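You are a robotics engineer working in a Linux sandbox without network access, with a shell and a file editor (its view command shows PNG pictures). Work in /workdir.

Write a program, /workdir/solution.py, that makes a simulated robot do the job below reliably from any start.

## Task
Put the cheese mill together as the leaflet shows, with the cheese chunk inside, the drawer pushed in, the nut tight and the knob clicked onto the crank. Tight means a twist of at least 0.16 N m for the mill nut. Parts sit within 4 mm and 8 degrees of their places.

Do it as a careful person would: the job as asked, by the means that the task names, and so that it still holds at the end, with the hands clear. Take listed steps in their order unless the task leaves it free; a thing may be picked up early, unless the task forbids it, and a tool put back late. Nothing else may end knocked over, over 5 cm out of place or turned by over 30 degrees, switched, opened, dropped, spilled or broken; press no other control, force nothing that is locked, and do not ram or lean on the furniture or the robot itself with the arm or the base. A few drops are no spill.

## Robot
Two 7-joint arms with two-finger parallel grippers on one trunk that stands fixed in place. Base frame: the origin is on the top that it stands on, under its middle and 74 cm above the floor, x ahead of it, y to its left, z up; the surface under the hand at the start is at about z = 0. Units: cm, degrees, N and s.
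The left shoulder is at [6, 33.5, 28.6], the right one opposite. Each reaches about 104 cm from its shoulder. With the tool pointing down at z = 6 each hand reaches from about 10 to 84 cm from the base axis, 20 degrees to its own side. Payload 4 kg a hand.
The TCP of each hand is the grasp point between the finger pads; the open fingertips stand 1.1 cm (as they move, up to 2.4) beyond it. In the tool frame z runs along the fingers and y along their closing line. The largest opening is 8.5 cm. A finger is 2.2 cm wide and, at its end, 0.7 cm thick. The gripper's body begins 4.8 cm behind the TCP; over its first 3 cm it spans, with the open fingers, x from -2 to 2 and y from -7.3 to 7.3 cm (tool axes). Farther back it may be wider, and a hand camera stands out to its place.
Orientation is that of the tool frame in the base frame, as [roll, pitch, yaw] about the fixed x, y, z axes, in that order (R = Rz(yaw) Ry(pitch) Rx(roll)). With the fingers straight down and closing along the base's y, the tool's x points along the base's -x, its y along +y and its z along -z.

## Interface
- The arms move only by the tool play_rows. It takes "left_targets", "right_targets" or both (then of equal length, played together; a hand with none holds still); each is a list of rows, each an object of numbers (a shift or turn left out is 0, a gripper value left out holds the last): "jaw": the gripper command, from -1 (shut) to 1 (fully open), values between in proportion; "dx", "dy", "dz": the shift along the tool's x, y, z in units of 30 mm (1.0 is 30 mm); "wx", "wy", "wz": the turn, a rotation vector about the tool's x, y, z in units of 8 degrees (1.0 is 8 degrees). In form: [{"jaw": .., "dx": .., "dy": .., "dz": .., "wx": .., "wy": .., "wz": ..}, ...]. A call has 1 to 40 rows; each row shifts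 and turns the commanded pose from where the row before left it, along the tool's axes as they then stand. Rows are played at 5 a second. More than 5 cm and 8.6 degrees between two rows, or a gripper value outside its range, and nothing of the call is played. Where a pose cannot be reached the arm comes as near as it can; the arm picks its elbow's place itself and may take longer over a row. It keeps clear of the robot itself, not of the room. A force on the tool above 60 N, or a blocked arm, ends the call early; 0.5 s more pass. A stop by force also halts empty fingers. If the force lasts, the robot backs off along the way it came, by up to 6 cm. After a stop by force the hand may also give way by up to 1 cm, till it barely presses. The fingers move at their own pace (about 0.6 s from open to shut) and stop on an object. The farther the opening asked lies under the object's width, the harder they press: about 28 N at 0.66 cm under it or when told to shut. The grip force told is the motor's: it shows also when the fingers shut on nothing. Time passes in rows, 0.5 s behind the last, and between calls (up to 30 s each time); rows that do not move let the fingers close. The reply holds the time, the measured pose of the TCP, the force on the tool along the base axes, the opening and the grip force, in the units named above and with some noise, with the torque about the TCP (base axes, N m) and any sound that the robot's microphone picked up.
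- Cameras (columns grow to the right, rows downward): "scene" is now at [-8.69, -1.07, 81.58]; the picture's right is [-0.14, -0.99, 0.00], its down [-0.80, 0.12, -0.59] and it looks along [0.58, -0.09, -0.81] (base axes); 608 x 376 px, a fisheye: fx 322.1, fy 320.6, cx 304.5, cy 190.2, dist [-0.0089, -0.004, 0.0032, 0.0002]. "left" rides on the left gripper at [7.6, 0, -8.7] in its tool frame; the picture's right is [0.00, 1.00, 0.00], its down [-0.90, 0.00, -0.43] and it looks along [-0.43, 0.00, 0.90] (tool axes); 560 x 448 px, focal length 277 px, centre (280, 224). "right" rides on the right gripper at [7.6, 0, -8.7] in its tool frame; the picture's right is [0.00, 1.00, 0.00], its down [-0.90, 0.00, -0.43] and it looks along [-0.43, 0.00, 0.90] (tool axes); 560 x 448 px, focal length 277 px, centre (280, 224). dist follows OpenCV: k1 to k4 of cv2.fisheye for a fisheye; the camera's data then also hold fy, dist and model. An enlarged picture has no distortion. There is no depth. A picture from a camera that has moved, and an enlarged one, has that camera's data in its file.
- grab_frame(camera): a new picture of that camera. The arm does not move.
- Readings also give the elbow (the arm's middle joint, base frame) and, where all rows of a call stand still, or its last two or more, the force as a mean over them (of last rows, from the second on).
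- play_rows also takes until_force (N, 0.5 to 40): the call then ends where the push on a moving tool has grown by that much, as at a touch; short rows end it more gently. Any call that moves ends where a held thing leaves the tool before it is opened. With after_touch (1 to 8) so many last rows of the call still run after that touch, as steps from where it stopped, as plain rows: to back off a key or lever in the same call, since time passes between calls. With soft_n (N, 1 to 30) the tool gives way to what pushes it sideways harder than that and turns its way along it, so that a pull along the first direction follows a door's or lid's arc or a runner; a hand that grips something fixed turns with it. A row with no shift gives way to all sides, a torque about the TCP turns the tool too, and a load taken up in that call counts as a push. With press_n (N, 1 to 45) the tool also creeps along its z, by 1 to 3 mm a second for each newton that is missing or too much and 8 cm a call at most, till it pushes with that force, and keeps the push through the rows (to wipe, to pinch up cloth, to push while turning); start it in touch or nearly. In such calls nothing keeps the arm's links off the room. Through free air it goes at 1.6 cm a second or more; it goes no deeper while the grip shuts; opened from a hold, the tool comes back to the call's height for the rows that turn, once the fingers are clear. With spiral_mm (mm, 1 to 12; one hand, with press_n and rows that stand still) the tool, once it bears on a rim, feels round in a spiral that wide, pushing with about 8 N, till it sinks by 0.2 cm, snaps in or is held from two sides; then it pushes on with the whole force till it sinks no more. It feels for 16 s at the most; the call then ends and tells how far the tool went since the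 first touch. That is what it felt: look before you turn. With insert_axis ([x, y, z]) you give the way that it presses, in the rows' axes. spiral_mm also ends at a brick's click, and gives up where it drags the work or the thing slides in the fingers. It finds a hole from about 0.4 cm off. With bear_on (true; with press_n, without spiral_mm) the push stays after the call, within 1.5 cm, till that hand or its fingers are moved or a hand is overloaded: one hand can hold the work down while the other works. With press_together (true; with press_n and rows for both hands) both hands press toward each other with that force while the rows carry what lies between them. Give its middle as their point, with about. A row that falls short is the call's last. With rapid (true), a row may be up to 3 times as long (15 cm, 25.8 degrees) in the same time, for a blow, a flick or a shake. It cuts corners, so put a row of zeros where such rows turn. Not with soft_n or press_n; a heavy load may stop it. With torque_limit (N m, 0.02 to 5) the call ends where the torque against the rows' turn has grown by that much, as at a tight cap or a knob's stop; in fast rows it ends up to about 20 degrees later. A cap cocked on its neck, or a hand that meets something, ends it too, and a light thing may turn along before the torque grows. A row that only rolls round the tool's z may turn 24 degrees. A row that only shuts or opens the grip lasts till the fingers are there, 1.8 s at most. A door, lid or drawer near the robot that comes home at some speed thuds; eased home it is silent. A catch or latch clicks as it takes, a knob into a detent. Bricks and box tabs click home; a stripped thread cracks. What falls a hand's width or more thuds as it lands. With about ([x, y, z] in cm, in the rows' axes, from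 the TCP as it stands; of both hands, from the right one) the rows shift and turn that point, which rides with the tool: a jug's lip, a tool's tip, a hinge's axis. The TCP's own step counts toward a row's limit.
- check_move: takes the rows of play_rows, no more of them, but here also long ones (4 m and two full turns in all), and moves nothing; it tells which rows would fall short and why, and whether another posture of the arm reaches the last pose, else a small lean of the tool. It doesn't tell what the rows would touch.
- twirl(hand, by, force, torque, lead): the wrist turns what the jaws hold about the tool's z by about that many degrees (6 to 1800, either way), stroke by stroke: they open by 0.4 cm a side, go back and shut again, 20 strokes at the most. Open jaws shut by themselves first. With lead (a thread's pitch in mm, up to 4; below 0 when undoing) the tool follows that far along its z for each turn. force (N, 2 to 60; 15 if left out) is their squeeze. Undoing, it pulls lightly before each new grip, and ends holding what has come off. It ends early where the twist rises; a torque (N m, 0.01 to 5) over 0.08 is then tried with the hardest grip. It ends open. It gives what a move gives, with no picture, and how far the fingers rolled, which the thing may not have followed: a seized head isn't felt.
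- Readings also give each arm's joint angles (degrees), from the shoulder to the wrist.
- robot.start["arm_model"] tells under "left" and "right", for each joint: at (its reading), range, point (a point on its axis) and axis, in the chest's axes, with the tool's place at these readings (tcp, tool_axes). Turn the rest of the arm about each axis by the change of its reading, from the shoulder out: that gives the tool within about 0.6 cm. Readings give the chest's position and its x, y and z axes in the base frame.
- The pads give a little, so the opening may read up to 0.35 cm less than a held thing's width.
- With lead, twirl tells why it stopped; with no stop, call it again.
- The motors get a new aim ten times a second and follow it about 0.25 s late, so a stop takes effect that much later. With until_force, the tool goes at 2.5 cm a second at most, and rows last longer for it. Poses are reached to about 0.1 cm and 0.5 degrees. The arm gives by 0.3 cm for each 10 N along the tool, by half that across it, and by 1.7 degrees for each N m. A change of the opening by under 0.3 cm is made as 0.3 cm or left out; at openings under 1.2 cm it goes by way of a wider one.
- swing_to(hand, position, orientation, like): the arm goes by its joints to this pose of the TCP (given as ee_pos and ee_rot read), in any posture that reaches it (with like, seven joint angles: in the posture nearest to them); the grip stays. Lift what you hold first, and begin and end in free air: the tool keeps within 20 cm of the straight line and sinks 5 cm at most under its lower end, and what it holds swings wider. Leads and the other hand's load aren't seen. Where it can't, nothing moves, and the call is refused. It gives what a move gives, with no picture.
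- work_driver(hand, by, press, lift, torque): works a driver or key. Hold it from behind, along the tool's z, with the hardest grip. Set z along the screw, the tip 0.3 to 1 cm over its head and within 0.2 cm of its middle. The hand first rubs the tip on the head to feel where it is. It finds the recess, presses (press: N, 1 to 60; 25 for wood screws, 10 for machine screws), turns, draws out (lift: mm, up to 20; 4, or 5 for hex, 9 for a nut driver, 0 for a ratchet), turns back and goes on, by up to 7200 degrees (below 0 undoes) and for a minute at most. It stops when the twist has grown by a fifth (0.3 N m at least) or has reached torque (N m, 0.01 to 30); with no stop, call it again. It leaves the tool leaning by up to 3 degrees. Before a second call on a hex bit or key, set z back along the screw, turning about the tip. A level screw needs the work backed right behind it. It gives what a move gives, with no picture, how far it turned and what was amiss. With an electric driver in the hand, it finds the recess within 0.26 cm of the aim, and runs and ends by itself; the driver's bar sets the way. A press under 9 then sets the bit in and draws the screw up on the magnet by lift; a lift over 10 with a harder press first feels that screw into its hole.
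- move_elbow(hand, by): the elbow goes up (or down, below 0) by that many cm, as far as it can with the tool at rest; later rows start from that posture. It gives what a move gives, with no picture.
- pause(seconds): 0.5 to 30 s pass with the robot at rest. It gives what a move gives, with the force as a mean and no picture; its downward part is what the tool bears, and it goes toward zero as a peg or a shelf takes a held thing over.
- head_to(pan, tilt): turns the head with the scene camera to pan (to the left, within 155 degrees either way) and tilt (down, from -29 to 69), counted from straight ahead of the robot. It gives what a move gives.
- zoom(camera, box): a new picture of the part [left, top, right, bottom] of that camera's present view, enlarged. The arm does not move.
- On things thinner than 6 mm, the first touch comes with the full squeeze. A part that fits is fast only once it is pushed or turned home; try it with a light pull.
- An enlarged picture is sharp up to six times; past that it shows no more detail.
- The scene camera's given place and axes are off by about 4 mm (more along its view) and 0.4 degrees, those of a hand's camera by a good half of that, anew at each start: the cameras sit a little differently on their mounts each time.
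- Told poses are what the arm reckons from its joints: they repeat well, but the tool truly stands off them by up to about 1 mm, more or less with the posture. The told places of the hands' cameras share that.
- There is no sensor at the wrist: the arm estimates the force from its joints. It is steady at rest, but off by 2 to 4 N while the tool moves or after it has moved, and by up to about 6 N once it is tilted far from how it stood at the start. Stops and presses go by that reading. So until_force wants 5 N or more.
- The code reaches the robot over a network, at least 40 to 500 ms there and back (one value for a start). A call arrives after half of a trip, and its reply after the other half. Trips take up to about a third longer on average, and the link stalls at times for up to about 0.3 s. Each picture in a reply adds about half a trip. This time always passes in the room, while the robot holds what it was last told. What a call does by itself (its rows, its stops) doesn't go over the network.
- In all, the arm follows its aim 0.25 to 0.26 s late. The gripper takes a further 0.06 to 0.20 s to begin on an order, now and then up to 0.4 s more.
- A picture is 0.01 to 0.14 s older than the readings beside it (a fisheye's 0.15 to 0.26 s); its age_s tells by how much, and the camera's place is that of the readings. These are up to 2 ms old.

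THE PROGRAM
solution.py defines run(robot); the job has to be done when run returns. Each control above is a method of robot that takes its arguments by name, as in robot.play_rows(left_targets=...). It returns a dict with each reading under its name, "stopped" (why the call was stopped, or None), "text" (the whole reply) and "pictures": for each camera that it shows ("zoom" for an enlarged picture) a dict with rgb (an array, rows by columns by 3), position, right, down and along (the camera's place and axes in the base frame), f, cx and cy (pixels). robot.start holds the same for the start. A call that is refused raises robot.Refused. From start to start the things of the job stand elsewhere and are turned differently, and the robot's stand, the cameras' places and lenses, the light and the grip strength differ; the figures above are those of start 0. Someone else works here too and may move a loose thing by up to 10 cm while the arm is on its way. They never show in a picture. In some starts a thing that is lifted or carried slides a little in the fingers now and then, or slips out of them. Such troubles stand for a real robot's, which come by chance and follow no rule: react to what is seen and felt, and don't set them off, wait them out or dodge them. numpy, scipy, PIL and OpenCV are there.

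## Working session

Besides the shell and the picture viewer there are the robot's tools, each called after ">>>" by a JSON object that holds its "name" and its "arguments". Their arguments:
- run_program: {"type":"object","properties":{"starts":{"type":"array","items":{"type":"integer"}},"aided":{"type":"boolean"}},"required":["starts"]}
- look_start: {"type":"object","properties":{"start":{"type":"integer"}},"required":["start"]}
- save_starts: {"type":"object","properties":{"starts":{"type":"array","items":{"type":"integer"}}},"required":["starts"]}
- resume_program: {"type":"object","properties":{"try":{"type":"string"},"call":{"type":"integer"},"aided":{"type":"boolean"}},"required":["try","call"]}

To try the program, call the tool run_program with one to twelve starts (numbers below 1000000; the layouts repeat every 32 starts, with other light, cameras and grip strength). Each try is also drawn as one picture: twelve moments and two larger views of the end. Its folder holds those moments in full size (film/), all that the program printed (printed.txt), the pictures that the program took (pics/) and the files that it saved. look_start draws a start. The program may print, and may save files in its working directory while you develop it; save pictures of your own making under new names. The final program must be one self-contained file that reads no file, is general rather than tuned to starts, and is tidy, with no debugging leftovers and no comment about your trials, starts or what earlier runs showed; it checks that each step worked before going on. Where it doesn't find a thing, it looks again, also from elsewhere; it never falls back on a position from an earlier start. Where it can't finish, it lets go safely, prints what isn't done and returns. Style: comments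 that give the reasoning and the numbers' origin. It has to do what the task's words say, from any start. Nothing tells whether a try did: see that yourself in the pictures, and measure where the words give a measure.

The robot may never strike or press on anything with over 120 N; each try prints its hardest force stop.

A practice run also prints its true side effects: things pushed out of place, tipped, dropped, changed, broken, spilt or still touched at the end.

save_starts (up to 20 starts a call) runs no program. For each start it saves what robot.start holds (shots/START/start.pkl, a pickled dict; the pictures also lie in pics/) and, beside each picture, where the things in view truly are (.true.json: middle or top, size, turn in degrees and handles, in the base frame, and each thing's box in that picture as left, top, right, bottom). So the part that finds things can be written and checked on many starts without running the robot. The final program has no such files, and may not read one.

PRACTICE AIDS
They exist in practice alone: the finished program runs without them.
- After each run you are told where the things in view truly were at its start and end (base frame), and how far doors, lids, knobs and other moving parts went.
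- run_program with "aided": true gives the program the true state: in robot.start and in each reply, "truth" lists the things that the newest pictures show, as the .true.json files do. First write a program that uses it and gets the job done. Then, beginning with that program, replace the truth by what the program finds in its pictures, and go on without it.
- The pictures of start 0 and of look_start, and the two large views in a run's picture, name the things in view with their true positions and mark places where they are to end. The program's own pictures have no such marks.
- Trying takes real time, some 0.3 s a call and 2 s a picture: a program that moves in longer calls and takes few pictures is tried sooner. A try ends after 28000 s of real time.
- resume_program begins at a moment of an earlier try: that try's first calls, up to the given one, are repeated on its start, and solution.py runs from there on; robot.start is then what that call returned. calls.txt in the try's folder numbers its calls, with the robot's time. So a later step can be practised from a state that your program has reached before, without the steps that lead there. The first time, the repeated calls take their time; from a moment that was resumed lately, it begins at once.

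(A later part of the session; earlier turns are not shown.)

```bash
cd /workdir; ls w w/src runs | head -150; wc -l w/src/*
```

```text
runs:
001_start0
004_start0
005_start0
006_start0
006_start9
007_start0
007_start1
007_start2
007_start3
007_start4
007_start5
007_start6
007_start7
007_start8
007_start9
008_start10
008_start11
008_start12
008_start13
008_start14
008_start15
008_start16
008_start17
008_start18
008_start19
009_start2
010_start2
011_start2
012_start7
013_start7
014_start7
015_start7
016_start7
017_start7
018_start1
018_start19
018_start2
018_start9
019_start1
019_start19
019_start2
019_start7
020_start19
021_start19
022_start0
022_start1
022_start2
022_start7
023_start0
023_start15
023_start7
023_start9
024_start1
024_start10
024_start13
024_start17
024_start3
024_start4
024_start5
024_start8
025_start11
025_start14
025_start18
025_start2

w:
__pycache__
all10.sh
build.sh
dev.py
devrun.py
e1.py
e2.py
e3.py
e4.py
e5.py
ed.py
kin.py
lg.sh
m1.png
m2.png
meas.py
mont.py
opt.py
rp.py
sm.sh
sol.py
src
src_ctx5
src_ctx6
t1.py
t10.py
t11.py
t12.py
t2.py
t20.py
t21.py
t22.py
t23.py
t24.py
t25.py
t26.py
t27.py
t28.py
t3.py
t30.py
t31.py
t32.py
t4.py
t5.py
t6.py
t7.py
t8.py
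t9.py
x0.py

w/src:
a_head.py
b_shapes.py
c_view.py
d_find.py
e_arm.py
f_plan.py
g_hand.py
h_survey.py
i_job.py
   109 w/src/a_head.py
   212 w/src/b_shapes.py
   186 w/src/c_view.py
   146 w/src/d_find.py
   138 w/src/e_arm.py
   300 w/src/f_plan.py
   150 w/src/g_hand.py
   296 w/src/h_survey.py
   446 w/src/i_job.py
  1983 total
```

```bash
cd /workdir; cat w/src/a_head.py w/src/b_shapes.py
```

```text
"""Put the cheese mill together in the leaflet's order.

The head camera finds the parts, a planner chooses a hand and a grasp that keep the arm off
everything else, and the hand's camera measures the held part and its seat in the same view,
so that the camera's mounting error cancels. Every step is checked by touch and by sight.

Units: cm, degrees, N. A pose is a 4 x 4 matrix. Sizes were measured on enlarged pictures.
"""
import contextlib
import itertools
from dataclasses import dataclass

import cv2
import numpy as np
from scipy.optimize import least_squares
from scipy.spatial.transform import Rotation


class Trouble(Exception):
    """A step did not work; the text says what was seen or felt."""


class Lost(Trouble):
    """A part is no longer where the fingers had it."""


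class Barred(Trouble):
    """The robot found a swing too close to itself; nothing moved."""


# ------------------------------------------------------------------------------------ poses

def pose(at=(0, 0, 0), yaw=0.0, pitch=0.0, roll=0.0):
    T = np.eye(4)
    T[:3, :3] = Rotation.from_euler('xyz', [roll, pitch, yaw], degrees=True).as_matrix()
    T[:3, 3] = at
    return T


def tool(at, heading, tilt=0.0):
    """Hand pose with the camera's side toward `heading`. At tilt 0 the fingers point down;
    a tilt above 0 swings them toward the heading and brings the camera over them."""
    return pose(at, heading, -tilt, 180)


def inv(T):
    return np.linalg.inv(T)


def apply(T, points):
    return np.asarray(points, float) @ T[:3, :3].T + T[:3, 3]


def moved(T, shift):
    T = T.copy()
    T[:3, 3] += shift
    return T


def raised(T, dz):
    return moved(T, [0, 0, dz])


def twisted(T, twist):
    """T shifted and turned along its own axes (three shifts, then a rotation vector in rad)."""
    D = np.eye(4)
    D[:3, :3] = Rotation.from_rotvec(twist[3:]).as_matrix()
    D[:3, 3] = twist[:3]
    return T @ D


def twist_between(A, B):
    D = inv(A) @ B
    return np.r_[D[:3, 3], Rotation.from_matrix(D[:3, :3]).as_rotvec()]


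def gap_between(A, B):
    """Distance and angle between two poses."""
    twist = twist_between(A, B)
    return np.linalg.norm(twist[:3]), np.degrees(np.linalg.norm(twist[3:]))


def bearing(vector):
    return np.degrees(np.arctan2(vector[1], vector[0]))


def lean(T):
    """Angle between a pose's z and the vertical."""
    return np.degrees(np.arccos(np.clip(T[2, 2], -1, 1)))


def wrap(angle, period=360):
    return (angle + period / 2) % period - period / 2


def first(results):
    """The first result that is not None, worked out no further than that."""
    return next(filter(None, results), None)


def unit(v):
    return v / np.maximum(np.linalg.norm(v, axis=-1, keepdims=True), 1e-9)


def ring(radius, corners=48, start=0.0):
    a = np.radians(start + np.arange(corners) * 360 / corners)
    return radius * np.c_[np.cos(a), np.sin(a)]


# ----------------------------------------------------------------------------------- shapes

class Solid:
    """A convex piece: an outline (anticlockwise), scaled and stacked by (scale, z) pairs.

    It keeps its edges as sample points with the normals of the two faces that meet there.
    `holes` are outlines drawn on its end faces. A solid that is not `opaque` hides nothing."""

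    def __init__(self, outline, stack, holes=(), at=np.eye(4), opaque=True, glass=False):
        outline = np.asarray(outline, float)
        rings = np.array([np.c_[outline * s, np.full(len(outline), z)] for s, z in stack])
        self.at, self.opaque, self.round = at, opaque and not glass, len(outline) > 12
        self.low, self.high = rings.min((0, 1)), rings.max((0, 1))
        self.bore = np.abs(holes[0]).max() if holes else -np.inf
        after = np.roll(rings, -1, 1)
        sides = unit(np.cross(after[:-1] - rings[:-1], rings[1:] - rings[:-1]))
        top = np.tile([0, 0, 1.0], (1, len(outline), 1))
        faces = np.concatenate([-top, sides, top])
        edges = [(rings, after, faces[:-1], faces[1:]),
                 (rings[:-1], rings[1:], np.roll(sides, 1, 1), sides)]
        for hole, end in itertools.product(holes, (0, -1)):
            a = np.c_[hole, np.full(len(hole), stack[end][1])]
            edges.append((a, np.roll(a, -1, 0), np.tile(faces[end, 0], (len(a), 1)), np.zeros_like(a)))
        a, b, n1, n2 = (np.vstack([e[k].reshape(-1, 3) for e in edges]) for k in range(4))
        length = np.linalg.norm(b - a, axis=1)
        spacing = np.clip(np.max(self.high - self.low) / 25, 0.1, 0.8)
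        count = np.ceil(length / spacing).astype(int)
        i = np.repeat(np.arange(len(a)), count)
        share = np.concatenate([(np.arange(n) + 0.5) / n for n in count])
        R = at[:3, :3]
        self.points = apply(at, a[i] + share[:, None] * (b - a)[i])
        self.tangents, self.n1, self.n2 = unit(b - a)[i] @ R.T, n1[i] @ R.T, n2[i] @ R.T
        self.lengths = (length / count)[i]
        # Faces that meet at over 50 degrees show an edge; flatter ones only as an outline.
        self.sharp = (self.n1 * self.n2).sum(1) < np.cos(np.radians(50))
        self.always = self.sharp & glass
        self.corners = apply(at, rings.reshape(-1, 3))
        few = slice(None, None, 2 if self.round else 1)
        self.normals = np.vstack([sides[:, few].reshape(-1, 3), faces[[0, -1], 0]]) @ R.T
        on_face = np.vstack([rings[:-1, few].reshape(-1, 3), rings[[0, -1], 0]])
        self.offsets = (self.normals * apply(at, on_face)).sum(1)

    def hides(self, points, eye, skin):
        """Which sight lines from the eye to the points pass more than `skin` deep through it."""
        outside = points @ self.normals.T - self.offsets + skin
        rate = (eye - points) @ self.normals.T
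        t = -outside / np.where(np.abs(rate) < 1e-9, 1e-9, rate)
        return np.where(rate < 0, t, 0).max(1).clip(0) < np.where(rate < 0, 1, t).min(1).clip(None, 1)

    def distance(self, points):
        """Distance from its bounding tube or box, below 0 inside."""
        p = (points - self.at[:3, 3]) @ self.at[:3, :3]
        d = np.abs(p - (self.low + self.high) / 2) - (self.high - self.low) / 2
        if self.round:
            r = np.hypot(p[..., 0], p[..., 1])
            d = np.stack([np.maximum(r - self.high[0], self.bore - r), d[..., 2]], -1)
        return np.linalg.norm(d.clip(0), axis=-1) + d.max(-1).clip(None, 0)


def turned(*profile, **options):
    return Solid(ring(1), profile, **options)


def oblong(x0, x1, y0, y1):
    return np.array([[x0, y0], [x1, y0], [x1, y1], [x0, y1]])


def bevelled(x, y, bevel):
    quarter = np.array([[x, y - bevel], [x - bevel, y]])
    return np.vstack([quarter, quarter[::-1] * [-1, 1], -quarter, quarter[::-1] * [1, -1]])


def block(x0, x1, y0, y1, z0, z1, **options):
    return Solid(oblong(x0, x1, y0, y1), [(1, z0), (1, z1)], **options)


class Shape:
    """A rigid thing made of convex solids."""

    def __init__(self, *solids):
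        self.solids = solids
        for name in ('points', 'tangents', 'n1', 'n2', 'lengths', 'sharp', 'always', 'corners'):
            setattr(self, name, np.concatenate([getattr(s, name) for s in solids]))
        self.middle = (self.corners.min(0) + self.corners.max(0)) / 2
        self.radius = np.linalg.norm(self.corners - self.middle, axis=1).max()

    def hides(self, T, points, eye, skin=0.03):
        points, eye = apply(inv(T), points), apply(inv(T), eye)
        hidden = np.zeros(len(points), bool)
        for solid in self.solids:
            if solid.opaque:
                hidden |= solid.hides(points, eye, skin)
        return hidden

    def edges(self, T, eye, others=()):
        """Indices of the edge samples that can be seen from the eye, past the other things."""
        sight = unit(apply(inv(T), eye) - self.points)
        front1, front2 = (sight * self.n1).sum(1) > 0, (sight * self.n2).sum(1) > 0
        i = np.flatnonzero((front1 != front2) | (self.sharp & front1) | self.always)
        i = i[~self.hides(T, apply(T, self.points[i]), eye)]
        for shape, U in others:
            i = i[~shape.hides(U, apply(T, self.points[i]), eye, skin=0.0)]
        return i

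    def distance(self, T, points):
        local = (points - T[:3, 3]) @ T[:3, :3]
        return np.min([s.distance(local) for s in self.solids], 0)


# The mill's frame: the origin on the table under the spindle, x out of the drawer's slot.
APRON, DECK, SPINDLE_TOP = 1.0, 5.8, 17.35
MILL = Shape(
    block(-5.98, 9.38, -6.9, 6.9, 0, APRON),
    block(-4.68, 4.68, -4.68, 4.68, APRON, DECK),
    turned((4.39, DECK), (4.39, 6.8), holes=[ring(3.95)], opaque=False),
    turned((0.39, 5.5), (0.39, SPINDLE_TOP - 0.15), (0.3, SPINDLE_TOP)))

# The leaflet's frame: the origin under the middle of its lower edge, x the way it faces.
LEAFLET = Shape(block(-0.2, 0, -21, 21, 0, 30.5, at=pose(pitch=-30.2)), block(-19.3, 0, -21, 21, 0, 0.2))

# The head's post with its foot and bracket, and an arm's foot, in the base frame.
POST = Shape(turned((4.9, 0), (4.9, 8.5)), block(-7, 6.9, -2.7, 2.7, 8.5, 10.5),
             turned((1.8, 0), (1.8, 52), at=pose((-0.4, 0, 10), pitch=-14.3)))
ARM_FOOT = Shape(turned((5, 0), (5, 35)))
HEAD = Shape(turned((9, 60), (9, 92), at=pose((-11, 0, 0))))

CHEESE_OUTLINE = [(-0.92, -0.9), (0, -2.05), (0.5, -1.42), (0.8, -0.73), (0.92, 0),
                  (0.8, 0.73), (0.5, 1.42), (0, 2.05), (-0.92, 0.9)]

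# Each part's frame: the origin in the middle of its underside as it sits in the mill, z up;
# x toward the drawer's knob, the cheese's rind, a flat of the hexagon, the crank's pin.
PIN_AT, PIN_TOP, CRANK_ARM_TOP = 7.15, 1.9, 0.6
SHAPES = {
    'drawer': Shape(Solid(bevelled(3.93, 2.88, 0.2), [(0.96, 0), (1, 0.14), (1, 3.22), (0.96, 3.36)]),
                    block(-3.66, 3.66, -2.61, 2.61, 3.06, 3.36, opaque=False),      # the rim's inner edge
                    turned((0.49, 3.9), (0.49, 4.7), at=pose((0, 0, 1.72), pitch=90)),
                    turned((0.49, 4.7), (0.87, 5), (0.87, 5.82), (0.72, 5.97), at=pose((0, 0, 1.72), pitch=90))),
    'disc': Shape(turned((3.7, 0), (3.7, 0.15)),
                  turned((0.8, 0.15), (0.8, 1.6), holes=[ring(0.45)])),
    'cheese': Shape(Solid(CHEESE_OUTLINE, [(1, 0), (1, 3.4)])),
    'barrel': Shape(turned((3.7, 0), (3.7, 7), holes=[ring(3.3)], glass=True)),
    'plate': Shape(turned((3.15, 0), (3.15, 0.4)),
                   Solid(ring(0.866, 6, 30), [(1, 0.4), (1, 6.6)], holes=[ring(0.45)])),
    'lid': Shape(turned((3.2, 0), (3.2, 0.6)), turned((3.76, 0.6), (3.76, 1.2)),
                 turned((2.39, 1.2), (2.39, 2.6), holes=[ring(0.95)])),
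    'crank': Shape(turned((1.44, 0), (1.44, 1.03), holes=[ring(0.9, 6, 30)]),
                   Solid([(1.25, -0.65), (7.45, -0.65), (7.85, -0.4), (8, 0), (7.85, 0.4), (7.45, 0.65),
                          (1.25, 0.65)], [(1, 0), (1, CRANK_ARM_TOP)]),
                   turned((0.27, CRANK_ARM_TOP), (0.27, PIN_TOP - 0.08), (0.21, PIN_TOP),
                          at=pose((PIN_AT, 0, 0)))),
    'nut': Shape(turned((1.31, 0), (1.31, 1.4), holes=[ring(0.43)])),
    'knob': Shape(turned((0.81, 0), (0.89, 0.1), (0.89, 1.36), holes=[ring(0.38)]),
                  turned((0.89, 1.36), (1.13, 1.66), (1.24, 1.8), (1.24, 2.62), (1.11, 2.9), (0.61, 3.1))),
}
ORDER = list(SHAPES)

# Where the parts sit in the mill's frame: each height is the sum of the parts under it. The
# leaflet draws the cheese and the crank to the right of the drawer.
SEATS = {
    'drawer': pose((0.55, 0, APRON)), 'disc': pose((0, 0, DECK)), 'cheese': pose((0, 2, 5.95), 90),
    'barrel': pose((0, 0, 5.95)), 'plate': pose((0, 0, 9.35), 90), 'lid': pose((0, 0, 12.35)),
    'crank': pose((0, 0, 14.95), 90), 'nut': pose((0, 0, 16.1)),
    'knob': pose((0, PIN_AT, 14.95 + CRANK_ARM_TOP)),
}
# The turn about its z after which a part looks the same; 0 for a round one.
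PERIOD = {'drawer': 360, 'cheese': 360, 'crank': 360, 'plate': 60}


def spun_like(name, T, reference):
    """T turned about its own z toward the reference, as far as that leaves the part the same."""
    off = bearing((inv(T) @ reference)[:, 0])
    return T @ pose(yaw=off - wrap(off, PERIOD[name]) if name in PERIOD else off)


def middle_of(name, T):
    return apply(T, SHAPES[name].middle)


def resting(name, pitch=0.0, roll=0.0, spin=0.0):
    """The part's pose on the table, so spun about its own z and tipped, with its middle over the origin."""
    T = pose(pitch=pitch, roll=roll) @ pose(yaw=spin)
    x, y, _ = middle_of(name, T)
    return moved(T, [-x, -y, -apply(T, SHAPES[name].corners)[:, 2].min()])


# The ways in which a part can lie after a fall, upright first. The odd angles are those at which
# two of its edges touch the table. Barrel, nut and cheese are the same either end up.
RESTS = {name: [resting(name, *angles) for angles in [(), *fallen]] for name, fallen in {
    'drawer': [(0, 90), (0, -90), (180,), (-90,)], 'disc': [(153.4,)], 'cheese': [(90,), (-90,)],
    'barrel': [(90,)], 'plate': [(111.2, 0, 30)], 'lid': [(180,), (90,)],
    'crank': [(186,), (6, 90), (6, -90)], 'nut': [(90,)], 'knob': [(93,), (75,), (180,)]}.items()}


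def period_of(name, T):
    """The turn about the vertical after which a part that lies at T looks the same."""
    return PERIOD.get(name, 0) if not 15 < lean(T) < 165 else 360


def rests_like(name, T):
    """The part's rests, the one that is tipped most like T first."""
    return sorted(RESTS[name], key=lambda R: -R[2, :3] @ T[2, :3])


def settled(name, T, rest=None):
    """The part's pose when it has fallen from T into a rest. Left to itself it takes the nearest
    one, or rights itself from up to 70 degrees."""
    if rest is None:
        rest = RESTS[name][0] if lean(T) < 70 else rests_like(name, T)[0]
    turn = T[:3, :3] @ rest[:3, :3].T
    return pose((*middle_of(name, T)[:2], 0), bearing([turn[0, 0] + turn[1, 1], turn[1, 0] - turn[0, 1]])) @ rest
```

```bash
cd /workdir; cat w/src/c_view.py w/src/d_find.py
```

```text
# ------------------------------------------------------------------------ pictures and fits

class View:
    """A picture without distortion, with its camera's pose."""

    def __init__(self, picture, correction=np.eye(4), blockers=()):
        self.rgb = np.asarray(picture['rgb'])[..., :3]
        axes = np.array([picture[k] for k in ('right', 'down', 'along')], float)
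        self.axes = axes @ correction[:3, :3].T
        self.eye = apply(correction, picture['position'])
        self.f, self.centre = picture['f'], np.array([picture['cx'], picture['cy']]) - 0.5
        self.size = np.array(self.rgb.shape[1::-1])
        self.blockers = list(blockers)
        self._slopes = {}

    def project(self, points):
        q = (np.asarray(points, float) - self.eye) @ self.axes.T
        return self.centre + self.f * q[..., :2] / np.maximum(q[..., 2:], 0.1)

    def rays(self, pixels):
        uv = (np.asarray(pixels, float) - self.centre) / self.f
        return np.concatenate([uv, np.ones_like(uv[..., :1])], -1) @ self.axes

    def on_level(self, pixels, z):
        d = self.rays(pixels)
        return self.eye + d * (z - self.eye[2]) / np.minimum(d[..., 2:], -1e-3)

    def scale(self, point):
        """Pixels per cm at a point."""
        return self.f / max((point - self.eye) @ self.axes[2], 1.0)

    def inside(self, pixels, border=3):
        return ((pixels > border) & (pixels < self.size - 1 - border)).all(-1)

    def slopes(self, blur):
        """Gradient pictures along u and v, in grey levels of step height.

        The channels are brightness and two colour differences. The latter count double,
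        because shadows and plank joints, which are not the parts' edges, lack them."""
        blur = 2 ** (round(2 * np.log2(max(blur, 1))) / 2)
        if blur not in self._slopes:
            mix = np.array([[0.33, 0.33, 0.33], [1, -1, 0], [0.4, 0.4, -0.8]], np.float32)
            smooth = cv2.GaussianBlur(self.rgb.astype(np.float32) @ mix.T, (0, 0), blur)
            self._slopes[blur] = [g * np.float32(2.5 * blur) for g in np.gradient(smooth, axis=(1, 0))]
        return self._slopes[blur]

    def edge_strength(self, pixels, normals, blur):
        """How much more the colour changes across than along the expected edges (rows x samples)."""
        u, v = (np.ascontiguousarray(pixels[..., k], np.float32) for k in (0, 1))
        gu, gv = (cv2.remap(g, u, v, cv2.INTER_CUBIC) for g in self.slopes(blur))
        nu, nv = normals[..., :1], normals[..., 1:]
        return np.linalg.norm(gu * nu + gv * nv, axis=-1) - np.linalg.norm(gv * nu - gu * nv, axis=-1)

    def normals(self, points, tangents):
        t = self.project(points + 0.01 * tangents) - self.project(points)
        return unit(t)[..., ::-1] * [-1, 1], np.linalg.norm(t, axis=-1) * 100

    def silhouette(self, shape, T, corner=(0, 0), size=None):
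        """Mask of the pixels that the shape covers, in a window of the picture."""
        mask = np.zeros(tuple(self.size[::-1] if size is None else size[::-1]), np.uint8)
        for solid in shape.solids:
            points = apply(T, solid.corners)
            points = points[(points - self.eye) @ self.axes[2] > 1]
            if len(points) > 2:
                uv = np.round(16 * (self.project(points) - corner)).astype(np.int32)
                cv2.fillConvexPoly(mask, cv2.convexHull(uv), 1, shift=4)
        return mask


@dataclass
class Fit:
    pose: np.ndarray
    support: float      # share of the outline that has a picture's edge on it
    seen: float         # share of the outline that nothing hides
    length: float       # of the outline that is seen, in pixels
    info: np.ndarray    # inverse covariance of the pose's twist, from the picture alone


def likeliest(fits):
    """An outline speaks for its pose as far as it lies on edges more often than by chance (a quarter)."""
    return max(fits, key=lambda f: (f.support - 0.25) * f.length, default=None)


def seen_edges(view, shape, T, others):
    i = shape.edges(T, view.eye, view.blockers + list(others))
    return i[view.inside(view.project(apply(T, shape.points[i])))]


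def search(view, shape, T, reach, turns=(0,), others=(), keep=3, frame=None):
    """The shifts (within `reach`) and turns of T that put most of its outline on edges. They lie
    in the x-y plane of `frame`, which is level through the shape's middle if left out."""
    middle = apply(T, shape.middle)
    frame = pose(middle) if frame is None else frame
    scale = view.scale(middle)
    step = max(reach / 8, 1.2 / scale)
    grid = np.arange(-np.ceil(reach / step), np.ceil(reach / step) + 1) * step
    shifts = np.array([(x, y, 0) for x in grid for y in grid]) @ frame[:3, :3].T
    found = []
    for turn in turns:
        U = frame @ pose(yaw=turn) @ inv(frame) @ T
        i = seen_edges(view, shape, U, others)
        if len(i) < 10:
            continue
        i = i[::1 + len(i) // 250]
        points = apply(U, shape.points[i])
        normals, stretch = view.normals(points, shape.tangents[i] @ U[:3, :3].T)
        strength = view.edge_strength(view.project(points + shifts[:, None]), normals, 0.6 * step * scale)
        weight = stretch * shape.lengths[i]
        score = (strength / (np.abs(strength) + 8)) @ weight / weight.sum()
        table = score.reshape(len(grid), -1).astype(np.float32)
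        peaks = np.flatnonzero(table >= cv2.dilate(table, np.ones((3, 3))))
        found += [(score[k], moved(U, shifts[k])) for k in peaks[np.argsort(-score[peaks])[:keep]]]
    return [U for _, U in sorted(found, key=lambda f: -f[0])[:keep]] or [T]


def looseness(T, level=1.0, height=0.05, tip=0.1, turn=10.0, axes=np.eye(3)):
    """Prior for a fit: how far (one sigma) T may shift and turn about the given axes."""
    R = np.kron(np.eye(2), axes.T @ T[:3, :3])
    sigma = np.r_[np.broadcast_to(level, 2), height, np.radians(np.r_[np.broadcast_to(tip, 2), turn])]
    return R.T @ np.diag(sigma ** -2.0) @ R


def refine(views, shape, T, prior, reach, others=(), anchor=None):
    """Slide the shape's edges onto the pictures' edges, looking `reach` cm to each side at first."""
    anchor = T if anchor is None else anchor
    info, support, seen = np.zeros((6, 6)), 0.0, 0.0
    for narrowing in (1, 0.6, 0.35, 0.2, 0.1):
        rows, matched, shown, whole = [], 0.0, 1e-9, 1e-9
        for view in views:
            i = seen_edges(view, shape, T, others)
            if len(i) < 10:
                continue
            points = apply(T, shape.points[i])
            scale = view.scale(points.mean(0))
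            span = max(reach * narrowing * scale, 2.5)
            uv = view.project(points)
            normals, stretch = view.normals(points, shape.tangents[i] @ T[:3, :3].T)
            steps = np.linspace(-span, span, 21)
            strength = view.edge_strength(uv[:, None] + steps[:, None] * normals[:, None],
                                          normals[:, None], span / 4)
            peak = (strength[:, 1:-1] >= strength[:, :-2]) & (strength[:, 1:-1] >= strength[:, 2:])
            merit = np.sqrt(strength[:, 1:-1].clip(0)) * peak * np.exp(-(steps[1:-1] / span) ** 2)
            k = merit.argmax(1) + 1
            a, b, c = (strength[np.arange(len(k)), k + d] for d in (-1, 0, 1))
            offset = steps[k] + (span / 20 * (a - c) / np.minimum(a - 2 * b + c, -1e-6)).clip(-1, 1)
            # Grain makes edges of about 3 grey levels; real ones count in full from about 10.
            trust = np.clip((b - 2) / 8, 0, 1) * (merit.max(1) > 0)
            pixels = stretch * shape.lengths[i]
            rows.append((view, i, uv + offset[:, None] * normals, normals,
                         trust * np.minimum(pixels / 6, 1), max(span / 4, 0.7)))
            near = np.abs(offset) < max(1.2, 0.03 * scale)
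            matched += pixels @ (near * np.clip((b - 2) / 3, 0, 1) * (merit.max(1) > 0))
            shown += pixels.sum()
            whole += pixels.sum() * len(shape.edges(T, view.eye)) / len(i)
        support, seen = matched / shown, shown / whole
        for _ in range(3):
            info, pull = np.zeros((6, 6)), np.zeros(6)
            for view, i, target, normals, weight, tolerance in rows:
                points = apply(T, shape.points[i])
                uv = view.project(points)
                miss = ((target - uv) * normals).sum(1)
                depth = (points - view.eye) @ view.axes[2]
                slope = (view.f * normals @ view.axes[:2]
                         - ((uv - view.centre) * normals).sum(1)[:, None] * view.axes[2]) / depth[:, None]
                slope = slope @ T[:3, :3]
                J = np.c_[slope, np.cross(shape.points[i], slope)]
                # The errors of neighbouring samples go together, so ten count as one.
                w = weight / (tolerance ** 2 + miss ** 2) / 10
                info += J.T @ (J * w[:, None])
                pull += J.T @ (w * miss)
            T = twisted(T, np.linalg.solve(info + prior, pull + prior @ twist_between(T, anchor)))
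    return Fit(T, support, seen, shown, info)


def locate(views, shape, T, reach, turns=(0,), others=(), **loose):
    """The best fit of a shape that lies within `reach` of T."""
    starts = search(views[0], shape, T, reach, turns, others)
    fits = [refine(views, shape, U, looseness(U, **loose), min(reach / 2, 0.3), others) for U in starts]
    best = likeliest(fits)
    if best.support < 0.8:
        # Where two edges run close together, a fit can come to rest between them.
        starts = [moved(best.pose, (x, y, 0)) for x, y in ring(0.15, 6)]
        fits += [refine(views, shape, U, looseness(U, **loose), 0.15, others) for U in starts]
    return likeliest(fits)


# ---------------------------------------------------------------------- finding the things

# Colours as ranges of log(red / green), log(blue / green) and log(green), each less the
# table's value in the same picture, which takes out the light and the camera's colour cast.
STEEL = ((0.08, 0.27), (0.07, 0.35), (-0.6, 2))
BLACK = ((0.05, 0.27), (0.06, 0.35), (-3, -0.45))
BROWN = ((0.22, 0.62), (-0.25, 0.2), (-3, -0.2))
BRASS = ((0.1, 0.55), (-1.5, -0.3), (-1.2, 2))
PALE = ((0.1, 0.45), (-0.5, 0.05), (-0.8, 2))
RED = ((0.6, 3), (-0.4, 0.5), (-3, 2))
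PINK = ((0.35, 3), (0.05, 0.5), (-0.6, 2))
GLASS = ((-0.08, 0.09), (0.06, 0.2), (-1, 1))
WOOD = ((0.2, 0.65), (-0.6, -0.05), (-1.2, 1))
PAPER = ((0.06, 0.27), (0.08, 0.27), (0.1, 2))
COLOURS = {'drawer': [BROWN, BRASS], 'disc': [STEEL], 'cheese': [PALE], 'barrel': [GLASS],
           'plate': [BLACK], 'lid': [RED, PINK], 'crank': [STEEL], 'nut': [BRASS, PALE],
           'knob': [BROWN], 'mill': [WOOD, STEEL], 'leaflet': [PAPER]}


def log_colours(rgb):
    L = np.log(cv2.GaussianBlur(rgb.astype(np.float32), (0, 0), 0.7) + 6)
    return np.stack([L[..., 0] - L[..., 1], L[..., 2] - L[..., 1], L[..., 1]], -1)


def table_mask(colours):
    """The table is the only large green surface; a colour cast trades red for blue, so the
    sum of the two ratios tells green under any light."""
    smooth = cv2.blur(colours, (5, 5))
    green = (smooth[..., 0] + smooth[..., 1] < -0.2) & (smooth[..., 0] < 0.0) & (smooth[..., 2] > 3.8)
    return cv2.morphologyEx(green.astype(np.uint8), cv2.MORPH_OPEN, np.ones((7, 7))) > 0


class Table:
    """The table's top as a rectangle."""

    def __init__(self, views):
        points = []
        for view in views:
            mask = table_mask(log_colours(view.rgb))
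            _, labels, stats, _ = cv2.connectedComponentsWithStats(mask.astype(np.uint8))
            large = np.flatnonzero(stats[1:, cv2.CC_STAT_AREA] > 0.01 * mask.size) + 1
            v, u = np.nonzero(np.isin(labels, large))
            points.append(view.on_level(np.c_[u, v][::7], 0)[:, :2])
        points = np.vstack(points).astype(np.float32)
        if len(points) < 500:
            raise Trouble('the table is not in view')
        (x, y), size, angle = cv2.minAreaRect(points)
        self.pose, self.half = pose((x, y, 0), angle), np.array(size) / 2

    def margin(self, point):
        """How far inside the edge a point lies."""
        return (self.half - np.abs(apply(inv(self.pose), point)[..., :2])).min(-1)

    def wall_behind(self, leaflet):
        """The wall runs along the table's edge at the leaflet's back."""
        sides = [self.pose @ pose(yaw=90 * k) @ pose((self.half[k % 2], 0, 0)) for k in range(4)]
        return Shape(block(0, 20, -150, 150, -5, 150)), min(sides, key=lambda T: T[:3, 0] @ leaflet[:3, 0])


class Finder:
    """Looks for things in a wide picture: by colour, then by outline, then by edges."""

    def __init__(self, view, table, known=()):
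        self.view, self.table, self.known = view, table, list(known)
        self.colours = log_colours(view.rgb)
        green = table_mask(self.colours)
        if green.mean() > 0.01:
            self.colours -= np.median(self.colours[green], 0)
        self.green = green.astype(np.float32)
        covered = np.zeros(green.shape, np.uint8)
        for shape, T in view.blockers + self.known:
            covered |= view.silhouette(shape, T)
        self.free = 1 - covered.astype(np.float32)

    def likeness(self, name, pixels):
        colours = self.colours
        if name == 'barrel':
            # The glass shifts the table's colour less than shade does: compare with what is near.
            near = cv2.GaussianBlur(colours * self.green[..., None], (0, 0), pixels)
            near /= cv2.GaussianBlur(self.green, (0, 0), pixels)[..., None] + 1e-3
            colours = cv2.blur(colours - near, (3, 3))
        ranges = np.array(COLOURS[name], np.float32)[:, None, None]
        outside = np.maximum(ranges[..., 0] - colours, colours - ranges[..., 1]) / [0.05, 0.05, 0.2]
        return (1 - outside.max(-1).clip(0, 1)).max(0).astype(np.float32) * self.free

    def seeds(self, like, pixels, count):
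        """The places where the colour stands out most from its surroundings, at the thing's size."""
        response = cv2.GaussianBlur(like, (0, 0), pixels / 2.5) - cv2.GaussianBlur(like, (0, 0), pixels)
        size = 2 * int(pixels / 2) + 3
        v, u = np.nonzero((response >= cv2.dilate(response, np.ones((size, size)))) & (response > 0.02))
        uv = np.c_[u, v][np.argsort(-response[v, u])]
        return uv[self.table.margin(self.view.on_level(uv, 0)) > -pixels / 6][:count]

    def match(self, like, shape, T):
        """Shift T to where the colour fills its silhouette and stops at its rim."""
        middle = apply(T, shape.middle)
        centre, reach = self.view.project(middle), shape.radius * self.view.scale(middle)
        corner = np.round(centre - 2 * reach - 6).astype(int)
        side, edge = int(4 * reach + 12), int(0.6 * reach)
        if side > 3 * self.view.size.max():
            return -1.0, T
        shrink = min(1.0, 100 / side)
        M = np.array([[shrink, 0, -corner[0] * shrink], [0, shrink, -corner[1] * shrink]])
        size = (int(side * shrink),) * 2
        colour, free = (cv2.warpAffine(a, M, size) for a in (like, self.free))
        inner = self.view.silhouette(shape, T, corner + edge, (side - 2 * edge,) * 2)
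        inner = cv2.resize(inner, None, fx=shrink, fy=shrink, interpolation=cv2.INTER_NEAREST)
        rim = cv2.dilate(inner, np.ones((9, 9))) - cv2.dilate(inner, np.ones((3, 3)))
        if not rim.any():
            return -1.0, T

        def mean(mask):
            total, shown = (cv2.matchTemplate(a, mask.astype(np.float32), cv2.TM_CCORR)
                            for a in (colour, free))
            return total / np.maximum(shown, 0.7 * mask.sum())

        _, score, _, at = cv2.minMaxLoc(mean(inner) - 0.7 * mean(rim))
        spot = self.view.on_level(centre + np.array(at) / shrink - edge, middle[2])
        return score, moved(T, spot - middle)

    def find(self, name, shape, rests, count=6):
        """Likely places of a thing as (score, pose), the best first. 1 is a perfect score."""
        view = self.view
        pixels = shape.radius * view.scale(view.on_level(view.size / 2, 0))
        like = self.likeness(name, pixels)
        found = []
        for seed, (rest, period) in itertools.product(self.seeds(like, pixels, count), rests):
            middle = apply(rest, shape.middle)
            at = view.on_level(seed, middle[2]) - [0, 0, middle[2]]
            tries = [self.match(like, shape, pose(at, yaw) @ moved(rest, -middle * [1, 1, 0]))
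                     for yaw in np.arange(0, max(period, 1), 12)]
            tries.sort(key=lambda t: -t[0])
            other_way = [t for t in tries if gap_between(t[1], tries[0][1])[1] > 120]
            for _, T in tries[:1] + other_way[:1]:
                score, T = self.match(like, shape, T)
                if score < (0.15 if name == 'barrel' else 0.3):
                    continue
                turns = (-6, 0, 6) if period else (0,)
                T = search(view, shape, T, max(0.15 * shape.radius, 0.4), turns, self.known, keep=1)[0]
                fit = refine([view], shape, T, looseness(T), max(0.3, shape.radius / 20), self.known)
                if fit.seen > 0.35 and self.table.margin(apply(fit.pose, shape.middle)) > 0:
                    weight = 0.15 if name == 'barrel' else 0.5
                    found.append((score ** weight * fit.support, fit.pose))
        return sorted(found, key=lambda f: -f[0])
```

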